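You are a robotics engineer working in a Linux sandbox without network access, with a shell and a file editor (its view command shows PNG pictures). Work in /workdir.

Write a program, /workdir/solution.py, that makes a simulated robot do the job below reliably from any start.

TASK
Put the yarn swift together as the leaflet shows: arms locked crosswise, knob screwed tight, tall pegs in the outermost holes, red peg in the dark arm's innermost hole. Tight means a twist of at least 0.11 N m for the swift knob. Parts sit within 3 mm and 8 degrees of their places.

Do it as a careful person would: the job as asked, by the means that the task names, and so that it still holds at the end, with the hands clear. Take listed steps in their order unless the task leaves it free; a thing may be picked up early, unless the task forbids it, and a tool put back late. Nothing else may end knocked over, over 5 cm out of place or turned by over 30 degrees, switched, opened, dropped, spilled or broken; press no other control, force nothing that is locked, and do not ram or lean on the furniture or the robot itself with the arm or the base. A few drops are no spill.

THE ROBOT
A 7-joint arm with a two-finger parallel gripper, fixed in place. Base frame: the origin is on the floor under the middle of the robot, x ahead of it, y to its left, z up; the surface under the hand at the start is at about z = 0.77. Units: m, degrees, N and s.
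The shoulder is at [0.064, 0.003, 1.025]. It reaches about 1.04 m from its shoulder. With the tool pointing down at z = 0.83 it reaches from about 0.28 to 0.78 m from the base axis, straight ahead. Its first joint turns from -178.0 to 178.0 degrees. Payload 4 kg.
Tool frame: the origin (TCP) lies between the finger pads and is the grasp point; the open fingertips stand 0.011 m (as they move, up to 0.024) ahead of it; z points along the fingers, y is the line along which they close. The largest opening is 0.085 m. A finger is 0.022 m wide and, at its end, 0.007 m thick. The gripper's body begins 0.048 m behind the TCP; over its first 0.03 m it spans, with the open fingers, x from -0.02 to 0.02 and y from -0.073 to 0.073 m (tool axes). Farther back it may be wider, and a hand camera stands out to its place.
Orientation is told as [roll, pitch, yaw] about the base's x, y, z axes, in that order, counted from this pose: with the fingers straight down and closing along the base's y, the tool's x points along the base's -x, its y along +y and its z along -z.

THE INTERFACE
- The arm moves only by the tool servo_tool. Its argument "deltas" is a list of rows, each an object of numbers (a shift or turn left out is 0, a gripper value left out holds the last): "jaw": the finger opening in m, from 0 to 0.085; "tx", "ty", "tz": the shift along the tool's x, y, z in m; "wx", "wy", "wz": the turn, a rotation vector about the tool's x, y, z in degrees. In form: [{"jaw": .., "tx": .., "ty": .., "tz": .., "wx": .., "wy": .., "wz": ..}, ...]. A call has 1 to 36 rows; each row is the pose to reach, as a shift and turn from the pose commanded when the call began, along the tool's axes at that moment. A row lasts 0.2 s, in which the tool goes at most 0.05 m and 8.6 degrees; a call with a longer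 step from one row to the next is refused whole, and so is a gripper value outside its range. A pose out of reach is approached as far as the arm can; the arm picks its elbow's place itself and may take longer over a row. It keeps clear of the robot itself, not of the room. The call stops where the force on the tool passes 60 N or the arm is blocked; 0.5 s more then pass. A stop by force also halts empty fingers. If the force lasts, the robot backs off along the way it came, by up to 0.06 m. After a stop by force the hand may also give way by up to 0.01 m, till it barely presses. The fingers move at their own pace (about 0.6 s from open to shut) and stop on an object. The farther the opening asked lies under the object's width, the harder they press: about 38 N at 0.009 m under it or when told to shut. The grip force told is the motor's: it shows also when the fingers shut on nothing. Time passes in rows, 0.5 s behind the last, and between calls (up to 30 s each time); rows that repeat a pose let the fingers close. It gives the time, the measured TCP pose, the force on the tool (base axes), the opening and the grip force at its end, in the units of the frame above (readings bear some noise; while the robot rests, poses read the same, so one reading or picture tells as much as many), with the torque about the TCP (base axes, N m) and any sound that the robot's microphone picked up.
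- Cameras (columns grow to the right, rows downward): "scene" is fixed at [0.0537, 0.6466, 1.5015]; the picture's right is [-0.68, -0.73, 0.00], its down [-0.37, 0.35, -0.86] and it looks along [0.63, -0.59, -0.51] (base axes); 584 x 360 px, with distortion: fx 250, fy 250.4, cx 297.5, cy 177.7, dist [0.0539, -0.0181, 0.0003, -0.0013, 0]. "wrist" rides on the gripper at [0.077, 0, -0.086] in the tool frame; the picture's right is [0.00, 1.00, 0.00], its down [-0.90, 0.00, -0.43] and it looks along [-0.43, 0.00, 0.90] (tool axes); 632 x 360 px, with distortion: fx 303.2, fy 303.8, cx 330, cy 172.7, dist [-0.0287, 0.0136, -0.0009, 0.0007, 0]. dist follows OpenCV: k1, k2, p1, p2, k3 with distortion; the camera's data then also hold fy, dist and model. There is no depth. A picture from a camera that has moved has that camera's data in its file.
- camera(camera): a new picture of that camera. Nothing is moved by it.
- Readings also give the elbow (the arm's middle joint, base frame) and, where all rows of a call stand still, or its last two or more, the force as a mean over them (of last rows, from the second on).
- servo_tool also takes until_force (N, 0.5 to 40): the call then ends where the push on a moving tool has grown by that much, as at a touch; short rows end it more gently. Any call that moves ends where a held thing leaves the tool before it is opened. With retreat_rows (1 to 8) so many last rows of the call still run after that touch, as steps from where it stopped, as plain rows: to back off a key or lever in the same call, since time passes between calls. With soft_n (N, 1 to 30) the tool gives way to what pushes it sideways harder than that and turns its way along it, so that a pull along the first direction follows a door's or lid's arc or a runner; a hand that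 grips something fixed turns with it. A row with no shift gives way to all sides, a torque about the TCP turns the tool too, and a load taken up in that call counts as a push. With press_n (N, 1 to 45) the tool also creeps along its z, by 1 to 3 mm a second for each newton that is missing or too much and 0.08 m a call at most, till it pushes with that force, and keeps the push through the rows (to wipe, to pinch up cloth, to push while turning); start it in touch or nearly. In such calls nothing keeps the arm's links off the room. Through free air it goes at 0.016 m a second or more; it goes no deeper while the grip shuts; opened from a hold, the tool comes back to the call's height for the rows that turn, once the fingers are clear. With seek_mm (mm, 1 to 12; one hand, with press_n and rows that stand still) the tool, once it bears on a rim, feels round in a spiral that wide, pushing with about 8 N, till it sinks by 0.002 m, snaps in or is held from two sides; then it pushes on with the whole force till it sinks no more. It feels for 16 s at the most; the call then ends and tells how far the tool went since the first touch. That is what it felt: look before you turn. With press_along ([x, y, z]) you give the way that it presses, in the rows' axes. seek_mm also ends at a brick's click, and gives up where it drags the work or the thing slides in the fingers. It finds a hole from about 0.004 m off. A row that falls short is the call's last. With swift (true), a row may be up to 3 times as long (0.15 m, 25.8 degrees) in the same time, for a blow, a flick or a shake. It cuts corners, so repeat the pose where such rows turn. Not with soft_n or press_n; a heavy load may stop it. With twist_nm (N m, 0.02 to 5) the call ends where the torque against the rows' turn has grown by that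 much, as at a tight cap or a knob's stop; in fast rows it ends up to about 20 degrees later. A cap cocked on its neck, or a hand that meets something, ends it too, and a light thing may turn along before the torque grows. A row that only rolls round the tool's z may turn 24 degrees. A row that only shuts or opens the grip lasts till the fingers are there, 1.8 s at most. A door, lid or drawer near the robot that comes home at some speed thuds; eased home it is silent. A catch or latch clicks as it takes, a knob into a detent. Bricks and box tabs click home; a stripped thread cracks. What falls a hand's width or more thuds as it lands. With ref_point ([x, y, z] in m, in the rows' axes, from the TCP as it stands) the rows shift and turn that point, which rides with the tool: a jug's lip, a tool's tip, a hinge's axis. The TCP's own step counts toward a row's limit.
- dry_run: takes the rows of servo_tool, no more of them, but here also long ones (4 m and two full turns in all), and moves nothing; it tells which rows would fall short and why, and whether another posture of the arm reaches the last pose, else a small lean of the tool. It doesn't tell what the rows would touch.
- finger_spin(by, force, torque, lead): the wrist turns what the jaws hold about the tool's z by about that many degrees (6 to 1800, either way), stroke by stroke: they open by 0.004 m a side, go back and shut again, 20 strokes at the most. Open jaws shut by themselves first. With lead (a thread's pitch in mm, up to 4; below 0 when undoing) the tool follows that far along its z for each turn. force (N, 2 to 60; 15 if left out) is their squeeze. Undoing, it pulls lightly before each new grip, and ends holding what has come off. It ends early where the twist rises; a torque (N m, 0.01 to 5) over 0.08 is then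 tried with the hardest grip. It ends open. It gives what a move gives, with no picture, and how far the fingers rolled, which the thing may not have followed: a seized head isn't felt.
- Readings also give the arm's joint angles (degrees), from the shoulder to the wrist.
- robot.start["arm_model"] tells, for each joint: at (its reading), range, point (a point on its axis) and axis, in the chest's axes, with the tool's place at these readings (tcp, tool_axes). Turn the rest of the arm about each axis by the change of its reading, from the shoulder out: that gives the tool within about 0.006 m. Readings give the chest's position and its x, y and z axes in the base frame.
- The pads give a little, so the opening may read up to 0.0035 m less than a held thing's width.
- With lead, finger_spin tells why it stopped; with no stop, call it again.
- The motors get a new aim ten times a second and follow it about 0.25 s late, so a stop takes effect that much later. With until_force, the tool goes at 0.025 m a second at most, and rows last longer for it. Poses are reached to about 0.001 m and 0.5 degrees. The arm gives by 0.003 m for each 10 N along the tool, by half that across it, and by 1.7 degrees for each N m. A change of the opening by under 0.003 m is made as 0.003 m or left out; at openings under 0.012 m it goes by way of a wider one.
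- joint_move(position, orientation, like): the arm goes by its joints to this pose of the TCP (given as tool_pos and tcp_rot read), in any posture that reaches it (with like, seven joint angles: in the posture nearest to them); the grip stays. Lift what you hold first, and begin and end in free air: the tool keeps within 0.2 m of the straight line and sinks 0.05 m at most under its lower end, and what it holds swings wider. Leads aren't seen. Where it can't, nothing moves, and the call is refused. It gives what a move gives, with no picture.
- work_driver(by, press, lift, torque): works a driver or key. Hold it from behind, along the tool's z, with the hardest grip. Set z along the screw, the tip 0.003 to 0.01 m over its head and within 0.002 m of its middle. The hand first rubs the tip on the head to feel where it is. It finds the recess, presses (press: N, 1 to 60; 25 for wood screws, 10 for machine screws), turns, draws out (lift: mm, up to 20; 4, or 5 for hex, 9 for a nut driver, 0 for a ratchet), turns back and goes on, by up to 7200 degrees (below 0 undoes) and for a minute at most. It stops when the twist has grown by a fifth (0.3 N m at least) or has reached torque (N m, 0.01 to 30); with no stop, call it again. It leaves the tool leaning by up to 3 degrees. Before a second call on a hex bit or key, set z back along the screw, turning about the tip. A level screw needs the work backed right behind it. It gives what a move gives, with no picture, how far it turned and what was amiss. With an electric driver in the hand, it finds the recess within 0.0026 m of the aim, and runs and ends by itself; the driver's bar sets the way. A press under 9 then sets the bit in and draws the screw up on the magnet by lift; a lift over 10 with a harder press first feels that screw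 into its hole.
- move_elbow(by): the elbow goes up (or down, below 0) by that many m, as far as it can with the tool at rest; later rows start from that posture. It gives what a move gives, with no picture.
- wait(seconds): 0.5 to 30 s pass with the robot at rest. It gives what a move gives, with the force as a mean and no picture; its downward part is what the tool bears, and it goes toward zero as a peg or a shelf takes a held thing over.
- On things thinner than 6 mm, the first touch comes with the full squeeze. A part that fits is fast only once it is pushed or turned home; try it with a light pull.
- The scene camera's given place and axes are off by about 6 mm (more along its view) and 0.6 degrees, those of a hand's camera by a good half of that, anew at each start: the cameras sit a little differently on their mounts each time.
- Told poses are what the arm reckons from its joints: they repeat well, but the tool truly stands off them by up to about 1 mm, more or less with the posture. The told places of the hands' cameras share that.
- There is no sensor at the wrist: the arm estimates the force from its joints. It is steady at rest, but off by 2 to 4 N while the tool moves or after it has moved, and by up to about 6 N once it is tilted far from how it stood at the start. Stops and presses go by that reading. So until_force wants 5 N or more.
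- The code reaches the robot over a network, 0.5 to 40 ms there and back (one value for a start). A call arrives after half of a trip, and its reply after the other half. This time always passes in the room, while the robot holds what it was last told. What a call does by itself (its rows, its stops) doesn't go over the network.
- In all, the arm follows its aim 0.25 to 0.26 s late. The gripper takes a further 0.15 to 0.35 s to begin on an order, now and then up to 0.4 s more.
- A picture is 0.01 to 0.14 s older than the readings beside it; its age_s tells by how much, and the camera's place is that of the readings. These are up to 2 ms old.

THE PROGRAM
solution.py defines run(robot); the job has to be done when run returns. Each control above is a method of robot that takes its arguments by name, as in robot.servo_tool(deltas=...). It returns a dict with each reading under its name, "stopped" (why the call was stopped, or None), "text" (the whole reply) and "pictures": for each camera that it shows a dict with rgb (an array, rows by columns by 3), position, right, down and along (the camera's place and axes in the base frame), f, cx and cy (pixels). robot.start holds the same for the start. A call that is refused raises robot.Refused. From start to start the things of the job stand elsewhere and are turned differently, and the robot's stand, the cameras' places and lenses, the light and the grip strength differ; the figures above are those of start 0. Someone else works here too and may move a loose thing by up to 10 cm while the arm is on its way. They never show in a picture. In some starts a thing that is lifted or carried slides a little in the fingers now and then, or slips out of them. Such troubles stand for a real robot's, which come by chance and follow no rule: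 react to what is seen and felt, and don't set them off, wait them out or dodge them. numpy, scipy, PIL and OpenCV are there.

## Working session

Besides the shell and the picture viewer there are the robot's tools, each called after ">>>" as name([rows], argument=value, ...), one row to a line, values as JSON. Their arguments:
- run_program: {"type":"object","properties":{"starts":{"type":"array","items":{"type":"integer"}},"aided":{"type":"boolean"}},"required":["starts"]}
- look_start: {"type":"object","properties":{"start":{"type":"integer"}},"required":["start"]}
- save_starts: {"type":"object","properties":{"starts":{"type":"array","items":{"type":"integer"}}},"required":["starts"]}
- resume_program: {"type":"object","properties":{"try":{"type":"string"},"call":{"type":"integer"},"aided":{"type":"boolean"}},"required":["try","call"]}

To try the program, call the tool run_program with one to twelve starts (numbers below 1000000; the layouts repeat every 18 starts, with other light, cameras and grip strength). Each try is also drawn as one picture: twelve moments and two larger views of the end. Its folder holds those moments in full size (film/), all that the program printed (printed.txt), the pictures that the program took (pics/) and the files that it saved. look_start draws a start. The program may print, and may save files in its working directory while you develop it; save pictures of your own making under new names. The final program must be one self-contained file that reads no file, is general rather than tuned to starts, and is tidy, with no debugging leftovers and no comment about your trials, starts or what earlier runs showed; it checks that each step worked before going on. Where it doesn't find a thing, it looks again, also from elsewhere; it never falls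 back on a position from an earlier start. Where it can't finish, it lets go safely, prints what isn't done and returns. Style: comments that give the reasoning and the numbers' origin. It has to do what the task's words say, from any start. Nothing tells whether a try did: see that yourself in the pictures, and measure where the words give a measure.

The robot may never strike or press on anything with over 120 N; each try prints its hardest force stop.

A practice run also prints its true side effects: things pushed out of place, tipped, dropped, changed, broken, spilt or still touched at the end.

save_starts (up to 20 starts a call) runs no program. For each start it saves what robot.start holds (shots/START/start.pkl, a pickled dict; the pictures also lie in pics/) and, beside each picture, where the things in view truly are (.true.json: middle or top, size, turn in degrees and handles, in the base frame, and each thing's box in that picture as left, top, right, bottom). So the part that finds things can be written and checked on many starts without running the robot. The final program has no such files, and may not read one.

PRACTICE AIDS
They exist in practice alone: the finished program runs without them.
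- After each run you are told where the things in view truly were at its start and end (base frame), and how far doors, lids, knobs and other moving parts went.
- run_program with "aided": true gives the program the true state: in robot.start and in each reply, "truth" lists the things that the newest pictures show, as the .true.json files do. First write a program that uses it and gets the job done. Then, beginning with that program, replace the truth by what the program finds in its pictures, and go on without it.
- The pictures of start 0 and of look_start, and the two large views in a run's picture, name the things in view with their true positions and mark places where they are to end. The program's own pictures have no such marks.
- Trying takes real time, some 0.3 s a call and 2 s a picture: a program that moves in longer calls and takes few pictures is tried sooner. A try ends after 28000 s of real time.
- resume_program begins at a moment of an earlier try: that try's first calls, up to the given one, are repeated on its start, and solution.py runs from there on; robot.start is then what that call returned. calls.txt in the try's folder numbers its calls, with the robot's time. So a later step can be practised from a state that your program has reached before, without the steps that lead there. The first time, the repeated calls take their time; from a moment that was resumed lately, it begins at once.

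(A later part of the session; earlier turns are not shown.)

View /workdir/dev/v.png

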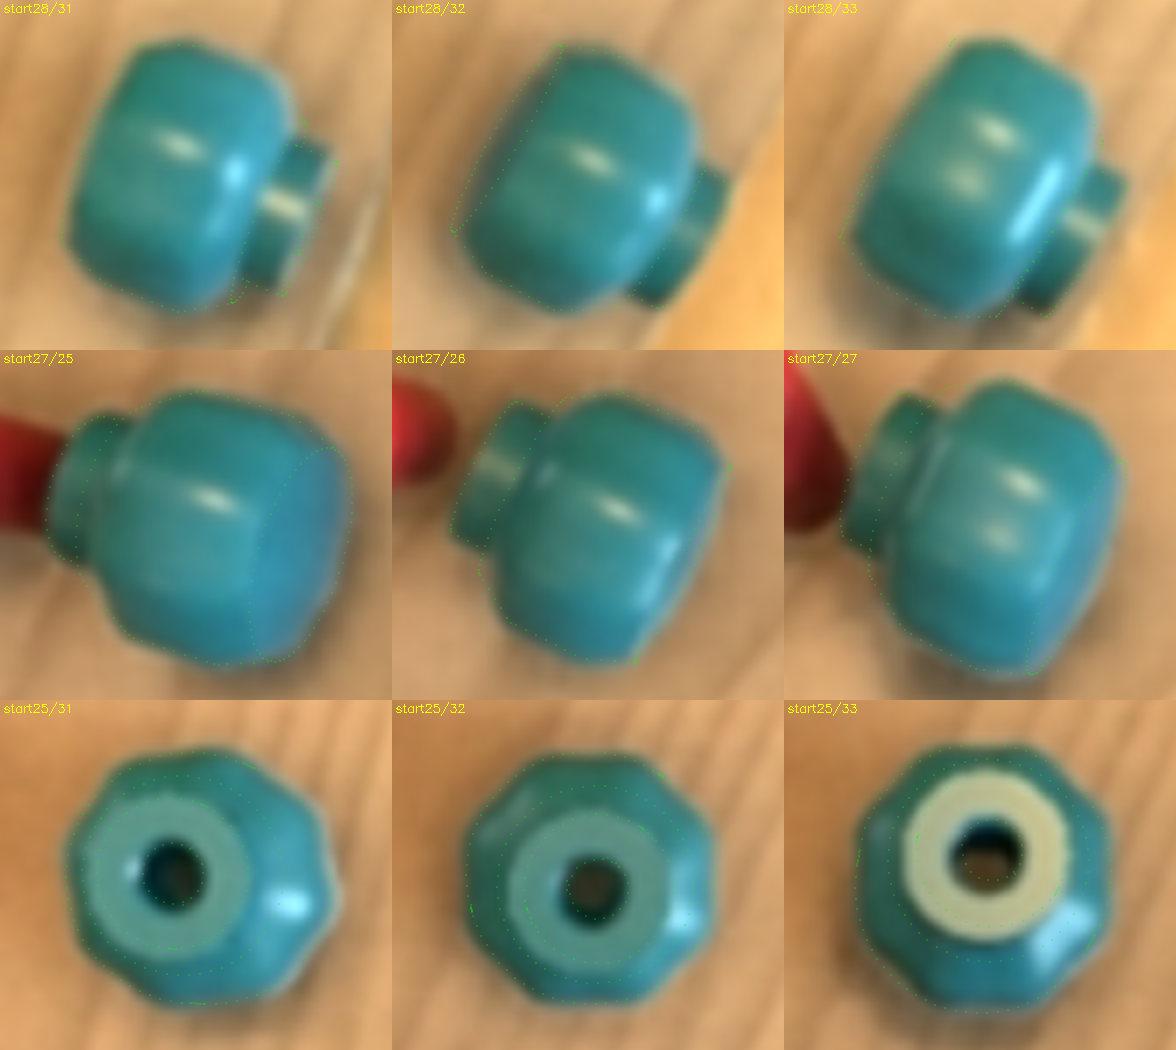

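```bash
cd /workdir && cat src/a_base.py src/b_shapes.py src/c_vision.py
```

```text
import collections
import copy
import dataclasses
import functools
import itertools

import cv2
import numpy as np
from scipy.ndimage import maximum_filter
from scipy.signal import fftconvolve
from scipy.spatial import cKDTree
from scipy.spatial.transform import Rotation

MM = 0.001
TABLE = 0.77                              # height of the work surface, as given
UP = np.array([0.0, 0.0, 1.0])


# ---------------------------------------------------------------- poses (4 x 4 matrices)

def frame(place=(0, 0, 0), yaw=0.0, pitch=0.0, roll=0.0):
    pose = np.eye(4)
    pose[:3, :3] = Rotation.from_euler("xyz", [roll, pitch, yaw], degrees=True).as_matrix()
    pose[:3, 3] = place
    return pose


def tool_frame(place, yaw, pitch, roll=0.0):
    """The tool's pose from the robot's angles, which count from fingers straight down."""
    return frame(place, yaw, pitch, roll) @ np.diag([-1.0, 1.0, -1.0, 1.0])


def inverse(pose):
    return np.linalg.inv(pose)


def carry(pose, points):
    return np.asarray(points) @ pose[:3, :3].T + pose[:3, 3]


def nudged(pose, change):
    """The pose shifted (m) and turned (rad) along and about its own axes."""
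    step = np.eye(4)
    step[:3, 3] = change[:3]
    step[:3, :3] = cv2.Rodrigues(np.array(change[3:], float))[0]
    return pose @ step


def raised(pose, by):
    return frame(by * UP) @ pose


def unit(angle):
    return np.array([np.cos(np.radians(angle)), np.sin(np.radians(angle))])


def bearing(vector):
    return np.degrees(np.arctan2(vector[1], vector[0]))


def wrap(angle, period=360):
    return (angle + period / 2) % period - period / 2


def tilt(pose):
    return np.degrees(np.arccos(np.clip(pose[2, 2], -1, 1)))


def apart(a, b):
    """Level distance between two poses."""
    return np.linalg.norm(a[:2, 3] - b[:2, 3])


# ---------------------------------------------------------------- shapes

def line(a, b, spacing):
    run = np.subtract(b, a)
    count = max(1, int(np.linalg.norm(run) / spacing))
    return a + (np.arange(count)[:, None] + 0.5) / count * run, np.tile(run / np.linalg.norm(run), (count, 1))


def ring(x, r, z, a=np.arange(20) * np.pi / 10):
    return np.c_[x + r * np.cos(a), r * np.sin(a), z + 0 * a], np.c_[-np.sin(a), np.cos(a), 0 * a]


class Turned:
    """A body of revolution about z, given by its section as (radius, height) in mm.

    The section runs from the underside outward, up, and inward again. A corner marked with a
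    third number shows as a line even where it is no silhouette.
    """

    AXIS, SPACING = 2, 1.5 * MM

    def __init__(self, section):
        self.corners = np.array([c[:2] for c in section], float) * MM
        self.creases = np.array([len(c) > 2 for c in section])
        self.radius, self.height = self.corners.max(axis=0)
        # The section as a bitmap of 0.2 mm cells, a little shrunk so that it doesn't hide its own skin.
        cells = np.zeros((int(self.height / 2e-4) + 12, int(self.radius / 2e-4) + 12), np.uint8)
        outline = np.round(self.corners / 2e-4 + [0, 4]).astype(np.int32)
        self.cells = cv2.erode(cv2.fillPoly(cells, [outline], 1), np.ones((5, 5), np.uint8)) > 0

    def contains(self, points):
        col = np.minimum(np.hypot(points[..., 0], points[..., 1]) / 2e-4, self.cells.shape[1] - 1)
        row = np.clip(points[..., 2] / 2e-4 + 4.5, 0, self.cells.shape[0] - 1)
        return self.cells[row.astype(int), col.astype(int)]

    def lines(self, eye):
        """Points and directions of the creases and of the silhouette as seen from eye."""
        away, toward = np.hypot(eye[0], eye[1]), np.arctan2(eye[1], eye[0])
        run = np.roll(self.corners, -1, axis=0) - self.corners
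        pieces = []
        for k, ((r, h), (dr, dh)) in enumerate(zip(self.corners, run)):
            if r == 0:
                continue
            count = int(np.clip(2 * np.pi * r / self.SPACING, 20, 120))
            a = np.arange(count) * 2 * np.pi / count
            facing = [up * (away * np.cos(a - toward) - r) > out * (eye[2] - h) for out, up in (run[k - 1], run[k])]
            pieces.append(ring(0, r, h, a[facing[0] | facing[1] if self.creases[k] else facing[0] ^ facing[1]]))
            if dh > 0 and abs(cone := r + dr / dh * (eye[2] - h)) < away:
                for side in toward + np.arccos(cone / away) * np.array([-1, 1]):
                    out = np.array([np.cos(side), np.sin(side), 0])
                    pieces.append(line(r * out + h * UP, (r + dr) * out + (h + dh) * UP, self.SPACING))
        return [np.vstack(column) for column in zip(*pieces)]


class Bar:
    """An arm of the swift: x runs along it, and the origin lies under its middle."""

    AXIS = 0
    radius, HALF_WIDTH, height = 230 * MM, 16 * MM, 18 * MM
    HOLES = np.array([-210, -150, -90, 90, 150, 210]) * MM
    HOLE, BORE, NOTCH, BEVEL = 4.1 * MM, 5.5 * MM, 16.3 * MM, 1.5 * MM     # radii, half length, depth

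    def __init__(self, notch_up):
        end, half, top = self.radius, self.HALF_WIDTH, self.height
        self.waist = (0, top / 2) if notch_up else (top / 2, top)    # what the notch leaves of the height
        pieces = []
        for side in (-1, 1):
            for z, waist in zip((0, top), self.waist):
                pieces += [line((side * end, -half, z), (side * end, half, z), 2 * MM),
                           line((-self.NOTCH, side * half, waist), (self.NOTCH, side * half, waist), 4 * MM)]
                pieces += [line((side * self.NOTCH, y, z), (side * end, y, z), 4 * MM) for y in (-half, half)]
            if notch_up:
                for x, z in ((self.NOTCH, top / 2), (self.NOTCH, top - self.BEVEL), (self.NOTCH + self.BEVEL, top)):
                    pieces.append(line((side * x, -half, z), (side * x, half, z), 3 * MM))
        pieces += [ring(x, self.HOLE, z) for x in self.HOLES for z in (1 * MM, top - 1 * MM)]
        pieces += [ring(0, self.BORE + self.BEVEL, self.waist[1]), ring(0, self.BORE, self.waist[1] - self.BEVEL),
                   ring(0, self.BORE, self.waist[0] + self.BEVEL)]
        self.points, self.directions = map(np.vstack, zip(*pieces))

    def contains(self, points):
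        x, y, z = np.abs(points[..., 0]), np.abs(points[..., 1]), points[..., 2]
        skin = 0.3 * MM
        low, high = (np.where(x < self.NOTCH + self.BEVEL, w, full) for w, full in zip(self.waist, (0, self.height)))
        solid = (x < self.radius - skin) & (y < self.HALF_WIDTH - skin) & (z > low + skin) & (z < high - skin)
        mouth = skin + np.maximum(z - high + self.BEVEL, 0)
        in_hole = (x > 0.06) & (np.hypot(wrap(x - 0.09, 0.06), y) < self.HOLE + mouth)
        return solid & ~in_hole & (np.hypot(x, y) > self.BORE + mouth)

    def lines(self, eye):
        return self.points, self.directions


class Stack:
    """Several (shape, pose) members that move as one, upright about z."""

    AXIS = 2

    def __init__(self, members):
        self.members = members
        self.radius = max(shape.radius for shape, _ in members)
        self.height = max(pose[2, 3] + shape.height for shape, pose in members)

    def lines(self, eye):
        pieces = [(pose, *shape.lines(carry(inverse(pose), eye))) for shape, pose in self.members]
        return (np.vstack([carry(pose, points) for pose, points, _ in pieces]),
                np.vstack([directions @ pose[:3, :3].T for pose, _, directions in pieces]))


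def solids(bodies):
    """The (shape, pose) bodies with each stack taken apart."""
    return [(member, pose @ place) for shape, pose in bodies
            for member, place in getattr(shape, "members", [(shape, np.eye(4))])]


@functools.cache
def filling(shape):
    """Points about 6 mm apart that fill the shape, for judging clearance."""
    level = np.arange(0, shape.radius, 6 * MM)
    level = np.r_[-level[:0:-1], level]
    heights = np.linspace(MM, shape.height - MM, int(shape.height / (6 * MM)) + 1)
    grid = np.stack(np.meshgrid(level, level, heights), axis=-1).reshape(-1, 3)
    return grid[shape.contains(grid)]


def washer(height):
    return Turned([(5.3, 1), (6.3, 0), (24.8, 0), (25.7, 1), (25.8, height - 1, 1), (24.9, height, 1),
                   (6.3, height, 1), (5.3, height - 1, 1)])


def peg(length):
    return Turned([(0, 0), (2.4, 0), (3.9, 3.5), (3.9, 17), (7.9, 17), (7.9, length - 22), (6.1, length - 16),
                   (8.1, length - 7), (5, length, 1), (0, length)])


# The parts' measures, taken from close pictures of the hand camera.
FOOT = Turned([(0, 0), (76.1, 0), (76.7, 11), (74, 12, 1), (73.8, 18), (73, 21.3), (60, 26), (34, 28), (27, 42),
               (27.3, 50, 1), (4.9, 50, 1), (4.9, 91.5), (4, 92), (4, 103.5), (3.3, 105.5), (0, 105.5)])
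KNOB = Turned([(0, 0), (10, 0), (13, 5), (17.3, 12.5), (17.9, 23), (15, 30, 1), (8, 31), (0, 31)])
DISC, COLLAR = washer(12), washer(10)
LIGHT_ARM, DARK_ARM = Bar(notch_up=True), Bar(notch_up=False)
TALL_PEG, RED_PEG = peg(125), peg(65)


# ---------------------------------------------------------------- pictures

# Support (see below) of 0.5 to 0.9 is usual for a part that is there, and under 0.3 for a bare place.
SEEN, SURE = 0.35, 0.45


def sample(image, spots, how=cv2.INTER_LINEAR):
    """The image's values at a two-dimensional array of (column, row) spots."""
    return cv2.remap(image, np.ascontiguousarray(spots, np.float32), None, how,
                     borderMode=cv2.BORDER_REPLICATE)


def grey(rgb):
    return cv2.transform(rgb, np.full((1, 3), 1 / 3))


def faint_slope(rgb):
    """The change per pixel that noise and wood grain reach: about 2 % of the brightness."""
    return 0.6 + 0.015 * cv2.blur(grey(rgb), (5, 5))


def grain(rgb):
    """A vector at twice the gradient's angle: 1 long on a clear edge, nothing on average over clutter."""
    gx, gy = (cv2.Sobel(rgb, -1, k, 1 - k, scale=1 / 8) for k in (1, 0))
    xx, yy, xy = grey(gx * gx), grey(gy * gy), grey(gx * gy)
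    total = xx + yy + faint_slope(rgb) ** 2
    return cv2.merge([(xx - yy) / total, 2 * xy / total])


def told_eye(picture):
    left, _, right = np.linalg.svd(np.array([picture[k] for k in ("right", "down", "along")]).T)
    eye = frame(picture["position"])
    eye[:3, :3] = left @ right
    return eye


def fingertip(jaw):
    """How far the fingertips stand ahead of the TCP; they swing forward as they close."""
    return np.interp(jaw, [0.016, 0.032, 0.050, 0.068, 0.085], [0.0245, 0.0237, 0.0212, 0.017, 0.011])


def finger_back(jaw, z):
    """The outer side of a finger and its links at the tool's z."""
    behind = fingertip(jaw) - z
    back = jaw / 2 + np.interp(behind, [0, 0.035, 0.048], [0.007, 0.015, 0.031])
    return np.maximum(back, np.interp(z, [-0.06, -0.02], [0.073, 0]))


def unhidden(points, eye, bodies):
    """Which points have none of the (shape, pose) bodies between them and the eye."""
    free = np.ones(len(points), bool)
    for shape, pose in solids(bodies):
        start = carry(inverse(pose), points)
        ray = carry(inverse(pose), eye) - start
        # Only the stretch of each ray between the body's underside and its top can be blocked.
        rise = np.where(np.abs(ray[:, 2]) < 1e-6, 1e-6, ray[:, 2])
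        ends = np.clip((np.array([[0], [shape.height]]) - start[:, 2]) / rise, 0, 1)
        near, far = ends.min(axis=0), ends.max(axis=0)
        share = near[:, None] + (far - near)[:, None] * np.linspace(0.02, 1, 40) ** 1.5
        free &= ~shape.contains(start[:, None] + share[..., None] * ray[:, None]).any(axis=1)
    return free


# A shape's visible lines: points in its own axes, their pixels, the lines' normals in the
# picture, and which of them run across the shape's length.
Outline = collections.namedtuple("Outline", "points spots normals across")


class View:
    """One undistorted picture of the hand camera with the tool's pose at that moment."""

    def __init__(self, picture, tool, mount, jaw):
        self.tool, self.mount, self.jaw = tool, mount, jaw
        self.load = []                    # (shape, pose in the tool) of what the fingers hold
        self.focal = np.array([picture["f"], picture.get("fy", picture["f"])])
        self.middle = np.array([picture["cx"], picture["cy"]])
        self.lens = np.array([[self.focal[0], 0, self.middle[0]], [0, self.focal[1], self.middle[1]], [0, 0, 1]])
        self.extent = np.array(picture["rgb"].shape[1::-1])
        spots, _ = cv2.initUndistortRectifyMap(self.lens, np.array(picture.get("dist", [0] * 5), float), None,
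                                               self.lens, tuple(self.extent), cv2.CV_32FC2)
        self.rgb = sample(cv2.GaussianBlur(picture["rgb"].astype(np.float32), (0, 0), 0.7), spots, cv2.INTER_CUBIC)
        self.bright = np.percentile(grey(self.rgb), 75)
        self.faint = faint_slope(self.rgb)
        self.grain = grain(self.rgb)

    @property
    def eye(self):
        return self.tool @ self.mount

    def from_hand(self):
        """The same picture in the tool's axes, for measuring what the fingers hold."""
        view = copy.copy(self)
        view.tool, view.load = np.eye(4), []
        return view

    def pixels(self, seen):
        """Pixels of points that are given in the camera's axes."""
        return seen[..., :2] / np.maximum(seen[..., 2:], 0.01) * self.focal + self.middle

    def project(self, points):
        return self.pixels(carry(inverse(self.eye), points))

    def shows(self, points):
        """Which points lie in the picture and not behind the gripper."""
        spots = self.project(points)
        shown = np.all((spots > 3) & (spots < self.extent - 4), axis=-1)
        eye, points = self.mount[:3, 3], carry(inverse(self.tool), points)
        for x in (0.012, 0.0, -0.012):     # the fingers' two faces and their middle
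            share = (eye[0] - x) / np.maximum(eye[0] - points[..., 0], 1e-6)
            _, y, z = np.moveaxis(eye + share[..., None] * (points - eye), -1, 0)
            inner = np.minimum(self.jaw / 2 - 0.001, np.interp(z, [-0.045, -0.015], [0.012, 0.042]))
            finger = (z < fingertip(self.jaw) + 0.002) & (inner < np.abs(y)) & (np.abs(y) < finger_back(self.jaw, z) + 0.003)
            shown &= ~((share < 1) & finger)
        return shown

    def unblocked(self):
        """The pixels through which the camera sees past the gripper."""
        rays = (np.dstack(np.meshgrid(*map(np.arange, self.extent))) - self.middle) / self.focal
        return self.shows(carry(self.eye, np.dstack([rays, np.ones(rays.shape[:2])]))).astype(np.uint8)

    def laid_flat(self, corner, spacing, count):
        """The picture on a level square grid that begins at corner, and where on it anything is seen."""
        grid = inverse(self.eye)[:3] @ [[spacing, 0, corner[0]], [0, spacing, corner[1]], [0, 0, corner[2]], [0, 0, 1]]
        laid, shown = (cv2.warpPerspective(image, self.lens @ grid, (count, count), borderMode=cv2.BORDER_REPLICATE,
                                           flags=cv2.INTER_LINEAR | cv2.WARP_INVERSE_MAP)
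                       for image in (self.rgb, self.unblocked))
        ahead = np.add.outer(grid[2, 1] * np.arange(count), grid[2, 0] * np.arange(count) + grid[2, 2]) > 0
        return laid, shown * ahead

    def outline(self, shape, pose, others=()):
        eye = self.eye[:3, 3]
        points, directions = shape.lines(carry(inverse(pose), eye))
        bodies = [(shape, pose), *others] + [(held, self.tool @ grip) for held, grip in self.load]
        shown = np.flatnonzero(self.shows(carry(pose, points)))
        shown = shown[unhidden(carry(pose, points[shown]), eye, bodies)]
        points, directions = points[shown], directions[shown]
        spots = self.project(carry(pose, points))
        along = self.project(carry(pose, points + 1e-4 * directions)) - spots
        along /= np.linalg.norm(along, axis=1, keepdims=True) + 1e-12
        return Outline(points, spots, along[:, ::-1] * [1, -1], np.abs(directions[:, shape.AXIS]) < 0.98)

    def nearest_edges(self, spots, normals, reach):
        """For each spot, the best edge within reach pixels along its normal, and a weight."""
        offsets = np.arange(-reach - 1, reach + 1.01, 0.5)
        line = spots[:, None] + normals[:, None] * offsets[:, None]
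        aside = (normals[:, ::-1] * [1, -1])[:, None]
        colour = sum(sample(self.rgb, line + k * aside, cv2.INTER_CUBIC) for k in (-1, 0, 1)) / 3
        slope = np.sqrt(np.mean((colour[:, 2:] - colour[:, :-2]) ** 2, axis=2))
        before, here, after, offsets = slope[:, :-2], slope[:, 1:-1], slope[:, 2:], offsets[2:-2]
        strength = here / (here + 2 * sample(self.faint, spots[:, None]))
        strength *= (here >= before) & (here >= after)
        best = np.argmax(strength * np.exp(-0.5 * (offsets / reach) ** 2), axis=1)
        before, here, after, strength = (a[np.arange(len(best)), best] for a in (before, here, after, strength))
        offset = offsets[best] + 0.25 * (before - after) / np.minimum(before - 2 * here + after, -1e-6) * (strength > 0)
        return spots + normals * offset[:, None], strength ** 2


def support(views, shape, pose, others=()):
    """How well the shape's lines lie on edges: 0 over clutter or out of sight, 1 at best.

    Lines across the shape count double, since the long ones also match where it is shifted lengthwise.
    """
    agree, across = [np.zeros(5)], [np.ones(5, bool)]
    for view in views:
        seen = view.outline(shape, pose, others)
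        if len(seen.spots):
            agree.append(((sample(view.grain, seen.spots[None])[0] @ [1, 1j]) / (seen.normals @ [1, 1j]) ** 2).real)
            across.append(seen.across)
    agree, across = np.concatenate(agree), np.concatenate(across)
    return (agree.mean() + agree[across].mean()) / 2


def fit(views, shape, pose, slack, others=(), reaches=(4, 3, 2, 1.5, 1.5), axes=None, mount_slack=None):
    """Moves the pose till the shape's lines lie on the pictures' edges.

    slack tells how far the pose may be off along and about the axes, by default its own (mm,
    degrees). With mount_slack, the camera's place on the hand is fitted too, and set in the views.
    """
    scale = np.array([MM] * 3 + [np.radians(1)] * 3)
    spread = np.r_[slack * scale, (mount_slack or [0] * 6) * scale]
    free = np.flatnonzero(spread)
    axes = pose if axes is None else axes
    start, mount, change = inverse(axes) @ pose, views[0].mount, np.zeros(12)
    for reach in reaches:
        found = []
        for view in views:
            points, spots, normals, _ = view.outline(shape, pose, others)
            if len(points):
                found.append((view, points, normals, *view.nearest_edges(spots, normals, reach)))
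        if not found:
            break

        def misses(trial):
            into_camera, moved = inverse(nudged(mount, trial[6:])), nudged(axes, trial[:6]) @ start
            return np.concatenate([
                np.sum((view.pixels(carry(into_camera @ inverse(view.tool) @ moved, points)) - edges) * normals, axis=1)
                for view, points, normals, edges, _ in found])

        miss = misses(change)
        slopes = np.array([misses(change + 1e-3 * spread * np.eye(12)[k]) - miss for k in free]).T / 1e-3
        strength = np.concatenate([f[-1] for f in found])
        state, step = change[free] / spread[free], np.zeros(len(free))
        for _ in range(6):
            # Cauchy weights drop stray edges. Neighbouring points err alike, so each counts as a
            # measurement of only about a pixel.
            weight = strength / (1 + ((miss + slopes @ step) / (reach / 4)) ** 2)
            step = -np.linalg.solve(slopes.T * weight @ slopes + np.eye(len(free)), slopes.T * weight @ miss + state)
        change[free] += step * spread[free]
        pose = nudged(axes, change[:6]) @ start
        for view in views:
            view.mount = nudged(mount, change[6:])
    return pose


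def guesses(views, shape, stances, middle, span, count):
    """The likeliest poses within span of middle: stances (poses over the origin), shifted.

    The pictures are laid flat at the heights of the lines that the shape shows from above, and
    their grain is matched with those lines at every place at once.
    """
    depth = min(np.linalg.norm(view.eye[:3, 3] - [*middle, TABLE]) for view in views)
    fine = min(depth, 0.36) / views[0].focal[0]          # what a pixel covers
    pool = 3 if shape.radius > 0.1 else 2
    reach = int(max(shape.radius, shape.height) / (fine * pool)) + 2
    half = int(span / (fine * pool)) + reach
    cells, corner = 2 * half + 1, middle - (pool * half + (pool - 1) / 2) * fine

    @functools.cache
    def flat(level):
        total, seen = 0, 0
        for view in views:
            laid, shown = view.laid_flat([*corner, level], fine, pool * cells)
            shown = shown[::pool, ::pool]
            total = total + cv2.resize(grain(laid), (cells, cells), interpolation=cv2.INTER_AREA).view(np.complex64)[..., 0] * shown
            seen = seen + shown
        return total / (seen + np.float32(0.3))

    best, chosen = np.full((cells, cells), -np.inf), np.zeros((cells, cells), int)
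    for k, stance in enumerate(stances):
        above = stance[:3, 3] + 10 * UP
        points, directions = shape.lines(carry(inverse(stance), above))
        points, directions = carry(stance, points), directions @ stance[:3, :3].T
        shown = unhidden(points, above, [(shape, stance)])
        points, directions = points[shown], directions[shown]
        levels = np.round((points[:, 2] - points[:, 2].max()) / 0.006)
        score = 0
        for level in np.unique(levels):
            mine = levels == level
            if mine.mean() > 0.07:
                cols, rows = (reach - np.round(points[mine, :2] / (fine * pool))).astype(int).T
                lines = np.zeros((2 * reach + 1,) * 2, np.complex64)
                np.add.at(lines, (rows, cols), -np.conj(directions[mine, :2] @ [1, 1j]) ** 2 / len(points))
                score = score + fftconvolve(flat(round(np.median(points[mine, 2]), 3)), lines, "same").real
        chosen[score > best] = k
        best = np.maximum(best, score)
    best, chosen = (a[reach:-reach, reach:-reach] for a in (best, chosen))
    rows, cols = np.nonzero(best == maximum_filter(best, 7))
    order = np.argsort(-best[rows, cols])[:count]
    places = middle + (np.c_[cols, rows][order] - half + reach) * fine * pool
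    return [frame([*place, 0]) @ stances[k] for place, k in zip(places, chosen[rows, cols][order])]


def colour(views, shape, pose, others=()):
    """The middle colour inside the shape's outline, as a share of the picture's brighter parts."""
    spots = [(view, view.outline(shape, pose, others).spots) for view in views]
    inside = [sample(view.rgb, (s + s.mean(axis=0))[None] / 2)[0] / view.bright for view, s in spots if len(s)]
    return np.median(np.vstack(inside), axis=0)
```

```bash
cd /workdir && cat src/d_hand.py src/e_bench.py
```

```text
# ---------------------------------------------------------------- the arm and its hand

SHOULDER = np.array([0.064, 0.003, 1.025])


class Setback(Exception):
    """A step did not work out. It may be tried again after a fresh look."""


def outward(place):
    """The yaw that has the camera on the side away from the robot and the last joint in mid-range."""
    return bearing(place) + 180


def angles(pose):
    """A tool pose's place, yaw, pitch and roll. The yaw is counted so that the last joint never winds up."""
    roll, pitch, yaw = Rotation.from_matrix(pose[:3, :3] * [-1, 1, -1]).as_euler("xyz", degrees=True)
    middle = outward(pose[:3, 3])
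    return np.r_[pose[:3, 3], middle + wrap(yaw - middle), pitch, roll]


def route(corners, step):
    """Tool poses from the first corner through the others, no more than step and 7.5 degrees apart.

    They run in arcs round the robot: a chord would bring the upper arm upright, where the joints flip.
    """
    polar = [np.r_[np.hypot(*q[:2]), bearing(q), q[2:]] for q in map(angles, corners)]
    poses = []
    for here, goal in zip(polar, polar[1:]):
        run = goal - here
        if abs(wrap(run[3])) < 20:
            run[3] = wrap(run[3])
        length = np.linalg.norm(run[:3] * [1, np.radians(max(here[0], goal[0])), 1])
        count = int(max(length / step, np.linalg.norm(run[3:]) / 7.5)) + 1
        poses += [tool_frame([*q[0] * unit(q[1]), q[2]], *q[3:]) for q in np.linspace(here, here + run, count + 1)[1:]]
    return poses


def within_reach(pose, stretch=0.72):
    """The pose, tilted outward and shifted level as far as the arm needs to reach it.

    By the arm's model, upper arm and forearm are 0.421 and 0.314 m long, and the wrist lies 0.31 m
    behind the TCP and bends by 117 degrees at most. Some 0.015 m and 7 degrees of that are spared,
    and the wrist is kept 0.22 m off the first joint's axis.
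    """
    for _ in range(2):
        wrist = pose[:3, 3] - 0.31 * pose[:3, 2] - SHOULDER
        way, up = unit(bearing(wrist)), wrist[2]
        out = np.clip(way @ wrist[:2], 0.22, np.sqrt(stretch ** 2 - up ** 2))
        span = np.hypot(out, up)
        slope = np.arctan2(up, out) - np.arccos((span ** 2 + 0.314 ** 2 - 0.421 ** 2) / (2 * span * 0.314))
        bend = np.arccos(pose[:3, 2] @ [*np.cos(slope) * way, np.sin(slope)])
        pose = frame([*out * way - wrist[:2], 0]) @ pose
        pose[:3, :3] = cv2.Rodrigues(max(bend - np.radians(110), 0) * np.array([way[1], -way[0], 0]))[0] @ pose[:3, :3]
    return pose


def hand_points(jaw):
    """Points on the outside of the fingers, the wrist and the camera, in the tool's axes."""
    fingers = [(x, side * y, z)
               for z in np.arange(fingertip(jaw), -0.09, -0.01) for side in (-1, 1)
               for x in np.array([-1, 1]) * np.interp(z, [-0.048, -0.02], [0.02, 0.011])
               for y in np.linspace(jaw / 2, finger_back(jaw, z), 3)]
    wrist = [ring(0, 0.045, z)[0] for z in np.arange(-0.07, -0.31, -0.03)]
    camera = list(itertools.product((0.05, 0.065, 0.08, 0.095), (-0.02, 0, 0.02), (-0.07, -0.1)))
    return np.vstack([fingers, *wrist, camera])


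class Hand:
    """Moves the tool to poses in the base frame, and knows what it holds."""

    def __init__(self, robot):
        self.robot = robot
        self.held = self.grip = None      # the part in the fingers, and its pose in the tool
        self.read(robot.start)
        self.mount = inverse(self.pose) @ told_eye(robot.start["pictures"]["wrist"])

    def read(self, reply):
        """Takes in a reply's readings, and returns why the call was stopped."""
        roll, pitch, yaw = reply["tcp_rot"]
        self.aim = self.pose = tool_frame(reply["tool_pos"], yaw, pitch, roll)
        self.jaw, self.joints = reply["gripper_width"], reply["joint angles"]
        if self.held and self.jaw < self.held.width - 5 * MM:
            lost, self.held = self.held, None
            raise Setback(f"the {lost.name} slipped out of the fingers")
        return reply.get("stopped")

    def go(self, *goals, step=0.035, jaw=None, rest=1, **stops):
        """Moves through the goals, and tells whether it got there without being stopped."""
        poses = route([self.aim, *goals], step) if goals else [self.aim]
        poses += poses[-1:] * rest
        for first in range(0, len(poses), 20):      # 20 rows turn by less than a half turn
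            batch, rows = poses[first:first + 20], []
            for pose in batch:
                move = inverse(self.aim) @ pose
                numbers = np.r_[move[:3, 3], Rotation.from_matrix(move[:3, :3]).as_rotvec(degrees=True)]
                rows.append(dict(zip(("tx", "ty", "tz", "wx", "wy", "wz"), numbers.tolist())))
            if jaw is not None:
                rows[0]["jaw"] = float(jaw)
            reply = self.robot.servo_tool(deltas=rows, **stops)
            if self.read(reply) or "out of reach" in reply["text"]:
                return False
            # Rows count from the commanded pose, which isn't told. It is reckoned along, and drawn a
            # third of the way to the measured pose, so that neither drift nor joint friction takes over.
            error = inverse(batch[-1]) @ self.pose
            self.aim = nudged(batch[-1], np.r_[error[:3, 3], Rotation.from_matrix(error[:3, :3]).as_rotvec()] / 3)
        return True

    def move(self, *goals, **options):
        """A move that should meet nothing."""
        if not self.go(*goals, **options):
            raise Setback("the arm was stopped on its way")

    def unwind(self):
        """Brings the arm into the posture with the elbow up and the wrist's joints in mid-range."""
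        place = [0.45, np.clip(self.pose[1, 3], -0.15, 0.15), 1.12]
        self.go(frame(place - self.pose[:3, 3]) @ self.pose, jaw=0.085)
        self.read(self.robot.joint_move(position=[0.45, 0, 1.12], orientation=[0, 0, 180], like=[0, 15, 0, 85, 0, 80, 0]))

    def relax(self):
        """Turns the first and the last joint back from their ends, and lifts an elbow that has sunk sideways."""
        if abs(self.joints[0] - bearing(self.pose[:2, 3])) > 75:
            self.unwind()
        if abs(self.joints[6]) > 163:
            place, (yaw, pitch, roll) = np.split(angles(self.aim), 2)
            self.move(*(within_reach(tool_frame(place, yaw - turn, pitch, roll), 0.705)
                        for turn in np.linspace(0, self.joints[6], 27)))
        if abs(self.joints[2]) > 25:
            self.read(self.robot.move_elbow(by=0.3))

    def look(self, at_load=True):
        view = View(self.robot.camera(camera="wrist")["pictures"]["wrist"], self.pose, self.mount, self.jaw)
        if self.held and at_load:
            self.measure_grip(view.from_hand())
            view.load = [(self.held.shape, self.grip)]
        return view

    def measure_grip(self, view):
        """Finds the held part between the pads, where it can slide along them and turn about their normal."""
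        shape, pads, found = self.held.shape, frame([0, 0, 0.012]), []
        for out, turn in itertools.product((0, 4, 8, 13), (0, -4, 4, -10, 10)):        # mm, degrees
            start = nudged(pads, [0, 0, out * MM, 0, np.radians(turn), 0]) @ inverse(pads) @ self.grip
            grip = fit([view], shape, start, [1, 0.5, 1.5, 0.3, 2, 0.5], reaches=(6, 4, 2, 1.5), axes=pads)
            # A slide is believed only if it fits clearly better.
            found.append((support([view], shape, grip) - 0.06 * bool(out) - 0.06 * bool(turn), grip))
        score, grip = max(found, key=lambda f: f[0])
        if score > SEEN:
            self.grip = grip


# ---------------------------------------------------------------- the things on the table

BOARD, REST = 0.026, 0.020                # heights of the peg board and of the arms' rest
HUB, SPINDLE_TIP, ARMS_TOP = 0.050, 0.1055, 0.080


@dataclasses.dataclass(eq=False)
class Part:
    """A piece of the swift. Heights are those of its underside over the table, in m."""

    name: str
    shape: object
    looks_right: object                   # a test of its red, green and blue
    laid_out: float                       # its height where it waits
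    width: float = 0.0                    # what the gripper reads when it holds it
    pinch: float = 0.0                    # where the fingertips end, over its underside
    pitch: float = 0.0                    # the tool's pitch for holding it
    seated: float = 0.0                   # its height in the finished swift
    entry: float = SPINDLE_TIP            # its height as it meets the spindle or its hole
    let_go: float = 0.0                   # how far over its seat it is released
    pose: object = None                   # where it was last seen, while it is loose
    seat: object = None                   # its pose in the swift's axes, once it is in place

    @property
    def is_arm(self):
        return isinstance(self.shape, Bar)

    @property
    def is_peg(self):
        return self.shape in (TALL_PEG, RED_PEG)


def parts_in_order():
    """The parts in the leaflet's order. The colour limits lie midway between the parts that could be mixed up.

    Pegs are released 3.5 mm high, because one that is pressed onto the springy arm sets the others
    rattling; the knob stands 7 mm high on the top of its thread. A tall peg is held with the
    camera tipped low, from where its pin shows.
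    """
    arm = dict(laid_out=REST, width=0.032, pinch=0.001, seated=0.062)
    pin = dict(laid_out=BOARD - 0.017, width=0.016, seated=ARMS_TOP - 0.017, entry=ARMS_TOP, let_go=0.0035)
    return [
        Part("brass disc", DISC, lambda r, g, b: b < 0.72 * g, BOARD, 0.051, 0.002, seated=HUB),
        Part("light arm", LIGHT_ARM, lambda r, g, b: r + g + b > 1.5, **arm),
        Part("dark arm", DARK_ARM, lambda r, g, b: r + g + b < 2.7, **arm),
        Part("white collar", COLLAR, lambda r, g, b: b > 0.72 * g, BOARD, 0.051, 0.002, seated=ARMS_TOP),
        Part("knob", KNOB, lambda r, g, b: g > 1.3 * r, BOARD, 0.036, 0.0065, seated=0.0915, let_go=0.007),
        *[Part("tall peg", TALL_PEG, lambda r, g, b: 0.5 * r < g < 1.3 * r, pinch=0.07, pitch=-18, **pin) for _ in range(4)],
        Part("red peg", RED_PEG, lambda r, g, b: g < 0.5 * r, pinch=0.031, **pin)]


def vantage(spot, height):
    """A tool pose from which the camera looks down at the spot.

    The camera looks straight down at a pitch of 25 degrees, 0.04 m beyond and 0.11 m over the TCP.
    The hand stays within 0.6 m of the robot, short of what stands at the back of the table.
    """
    out, way = np.linalg.norm(spot), unit(bearing(spot))
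    stand = np.clip(out - 0.04, 0.33, 0.6)
    pitch = 22 + np.degrees(np.arctan2(out - 0.04 - stand, height + 0.11 - TABLE))
    return within_reach(tool_frame([*stand * way, height], outward(spot), np.clip(pitch, 0, 38)))


class Bench:
    """Knows where the things are, keeps that up to date, and steers the hand clear of them."""

    def __init__(self, hand):
        self.hand = hand
        self.parts = parts_in_order()
        # The foot with all that sits on it. Its x runs along the light arm.
        self.swift = Part("foot", FOOT, lambda r, g, b: True, 0.0)
        self.cross = 45.0                 # the bearing at which the light arm is laid
        self.backdrop = np.zeros((0, 3))

    def loose(self):
        return [part for part in self.parts if part.seat is None and part is not self.hand.held]

    def set_seat(self, part, seat):
        part.seat, part.pose = seat, None
        self.swift.shape = Stack([(FOOT, np.eye(4))] + [(p.shape, p.seat) for p in self.parts if p.seat is not None])

    def bodies(self, but=()):
        """(shape, pose) of each thing whose place is known."""
        known = [(p.shape, p.pose) for p in self.loose() if p.pose is not None and p not in but]
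        if self.swift.pose is not None and self.swift not in but:
            known += [(FOOT, self.swift.pose)]
            known += [(p.shape, self.swift.pose @ p.seat) for p in self.parts if p.seat is not None and p not in but]
        return known

    def mark_backdrop(self):
        """The leaflet leans back behind the foot, about an arm's length from the spindle: keep out of there."""
        side, up = (a.ravel() for a in np.meshgrid(np.arange(-0.3, 0.3, 0.01), np.arange(0, 0.28, 0.008)))
        self.backdrop = self.swift.pose[:3, 3] + np.c_[0.21 + 0.7 * up, side, up]

    # -- moving among the things

    def crowding(self, points, but=(), scale=0.007):
        """A function that tells how near points that ride with the tool come to things, summed over tool poses."""
        things = [carry(pose, filling(shape)) for shape, pose in self.bodies(but)]
        tree = cKDTree(np.vstack([self.backdrop, *things]))

        def measure(poses):
            gaps, _ = tree.query(np.vstack([carry(pose, points) for pose in poses]), distance_upper_bound=7 * scale)
            return np.sum(np.exp(-gaps / scale))
        return measure

    def travel(self, goal, jaw=None):
        """Goes up, across and down to the goal: as low as is clear, drawing back first where that helps."""
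        hand = self.hand
        points = hand_points(max(hand.jaw, jaw or 0))
        if hand.held:
            points = np.vstack([points, carry(hand.grip, filling(hand.held.shape)[::3])])
        crowding, least, best = self.crowding(points), np.inf, None
        start, lowest = hand.aim, max(hand.aim[2, 3], goal[2, 3])
        for back, climb in itertools.product((0, 0.06, 0.12), np.arange(0, max(1.13 - lowest, 0.01), 0.02)):
            detour = 10 * climb + 3 * back
            if detour < least:
                up, over = (raised(pose, lowest + climb - pose[2, 3]) for pose in (start, goal))
                drawn = frame([min(goal[0, 3] - start[0, 3], 0) - back, 0, 0]) @ up if back else up
                way = [within_reach(pose, 0.705) for pose in route([start, up, drawn, over, goal], 0.03)]
                if (cost := detour + crowding(way)) < least:
                    least, best = cost, way
        hand.move(*best, jaw=jaw)

    def look_from(self, pose):
        self.travel(pose, jaw=None if self.hand.held else 0.085)
        return self.hand.look()

    # -- finding the things

    def settle(self, part, views, pose, shift=3):
        """Fits the part near the pose, at that height, and returns how well it matches there, and the pose."""
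        others = self.bodies(but=[part])
        lean = 0.5 if part.is_peg else 0.0        # pegs have some play in their holes
        pose = fit(views, part.shape, pose, [shift, shift, 0, lean, lean, 2], others, reaches=(6, 4, 2, 1.5))
        score = support(views, part.shape, pose, others)
        if score < SEEN or not part.looks_right(*colour(views, part.shape, pose, others)):
            score = 0
        return score, pose

    def follow(self, part, views, shift=3):
        """Brings the part's pose up to date; it must still be about where it was."""
        turns = (0, 3, -3, 6, -6, 10, -10) if part.shape.radius > 0.2 else [0]     # a long part's end swings out of a fit's reach
        score, pose = max((self.settle(part, views, part.pose @ frame(yaw=turn), shift) for turn in turns), key=lambda f: f[0])
        if not score:
            raise Setback(f"the {part.name} is no longer where it was")
        part.pose = pose

    def candidates(self, part, views, middle, span):
        """(score, pose) for each place near middle where the part may be, the best first."""
        # An arm looks alike after a half turn and the cross after a quarter, so the bearing nearest to its own is taken.
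        period = 90 if all(p.seat is not None for p in self.parts if p.is_arm) else 180
        yaws = self.cross + np.arange(-period / 2, period / 2, 1.5) if part.shape.radius > 0.2 else [0]
        levels = [part.laid_out] if part.is_peg else {part.laid_out, 0.0}
        found = []
        for level in levels:
            stances = [frame([0, 0, TABLE + level], yaw) for yaw in yaws]
            found += [self.settle(part, views, pose) for pose in guesses(views, part.shape, stances, middle, span, 12)]
        return sorted((f for f in found if f[0] and self.is_free(part, f[1])), key=lambda f: -f[0])

    def is_free(self, part, pose):
        """Whether the part could be there without sharing its place with a known thing."""
        points = carry(pose, filling(FOOT if part is self.swift else part.shape))
        return all(apart(pose, place) > 0.025 and shape.contains(carry(inverse(place), points)).mean() < 0.02
                   for shape, place in self.bodies(but=[part]))

    def find(self, things):
        """Finds the things anew: from high above first, then each likely place from close by."""
        for part in things:
            part.pose = None
        # Three pictures cover the table within reach; the later rounds look from other places.
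        for out, bearings in ((0.62, (-30, 0, 32)), (0.42, (55, 18, -18, -55)), (0.72, (-45, -15, 15, 45))):
            self.hand.relax()
            wide = [self.look_from(vantage(out * unit(b), 1.12)) for b in bearings]
            close = []
            for part in sorted(things, key=lambda p: p.shape is TALL_PEG):
                for lead in self.leads(part, wide):
                    self.confirm(part, lead[:2, 3], close)
                    if part.pose is not None:
                        break
            if all(part.pose is not None for part in things):
                break
        missing = [part.name for part in things if part.pose is None]
        if missing:
            raise Setback(f"the {missing[0]} is nowhere to be seen")

    def leads(self, part, wide):
        """Poses near which a missing part is worth a close look.

        A tall peg is faint from afar, but it is likely to stand near the pegs that are found.
        """
        if part.pose is None:
            if part.shape is TALL_PEG:
                yield from [p.pose for p in self.loose() if p.is_peg and p.pose is not None]
            yield from [pose for _, pose in self.candidates(part, wide, np.array([0.55, 0.0]), 0.6)[:3]]

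    def confirm(self, part, spot, close):
        """Seeks the part in two close pictures of the spot, which also tell its height. close keeps such pairs."""
        views = next((views for middle, views in close if np.linalg.norm(middle - spot) < 0.09), None)
        if views is None:
            views = [self.look_from(vantage(spot + side * unit(outward(spot) + 90), 1.0)) for side in (0.05, -0.05)]
            close.append((spot, views))
        found = self.candidates(part, views, spot, 0.14)
        if found and found[0][0] > SURE:
            part.pose = found[0][1]

    def refind_swift(self):
        """Seeks the swift near where it was, without turning what the hand holds. Tells whether it is there."""
        spot, yaw = self.swift.pose[:2, 3], angles(self.hand.aim)[3]
        views = [self.look_from(within_reach(tool_frame([*spot - 0.06 * unit(yaw + side), 1.09], yaw, 0))) for side in (50, -50)]
        found = self.candidates(self.swift, views, spot, 0.14)
        if found:
            self.swift.pose = found[0][1]
        return bool(found)

    def calibrate(self):
        """Finds the camera's true place on the hand from five pictures of the foot from different sides."""
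        spot, foot = self.swift.pose[:2, 3], self.swift.pose
        views = []
        for height, turn, pitch in ((0.23, 0, 0), (0.16, 0, 18), (0.155, -110, 0), (0.155, 0, 0), (0.155, 110, 0)):
            self.hand.move(tool_frame([*spot, TABLE + height], outward(spot) + turn, pitch))
            views.append(self.hand.look())
        # The slacks are the errors given for the told camera, with some to spare.
        foot = fit(views, FOOT, foot, [5, 5, 0, 0, 0, 0], reaches=(10, 8, 6, 4, 3, 2, 1.5, 1.5),
                   mount_slack=[4, 4, 6, 0.4, 0.4, 0.4])
        if min(support([view], FOOT, foot) for view in views) < SURE:
            raise Setback("the foot is no longer where it was")
        self.hand.mount, self.swift.pose = views[0].mount, foot
```

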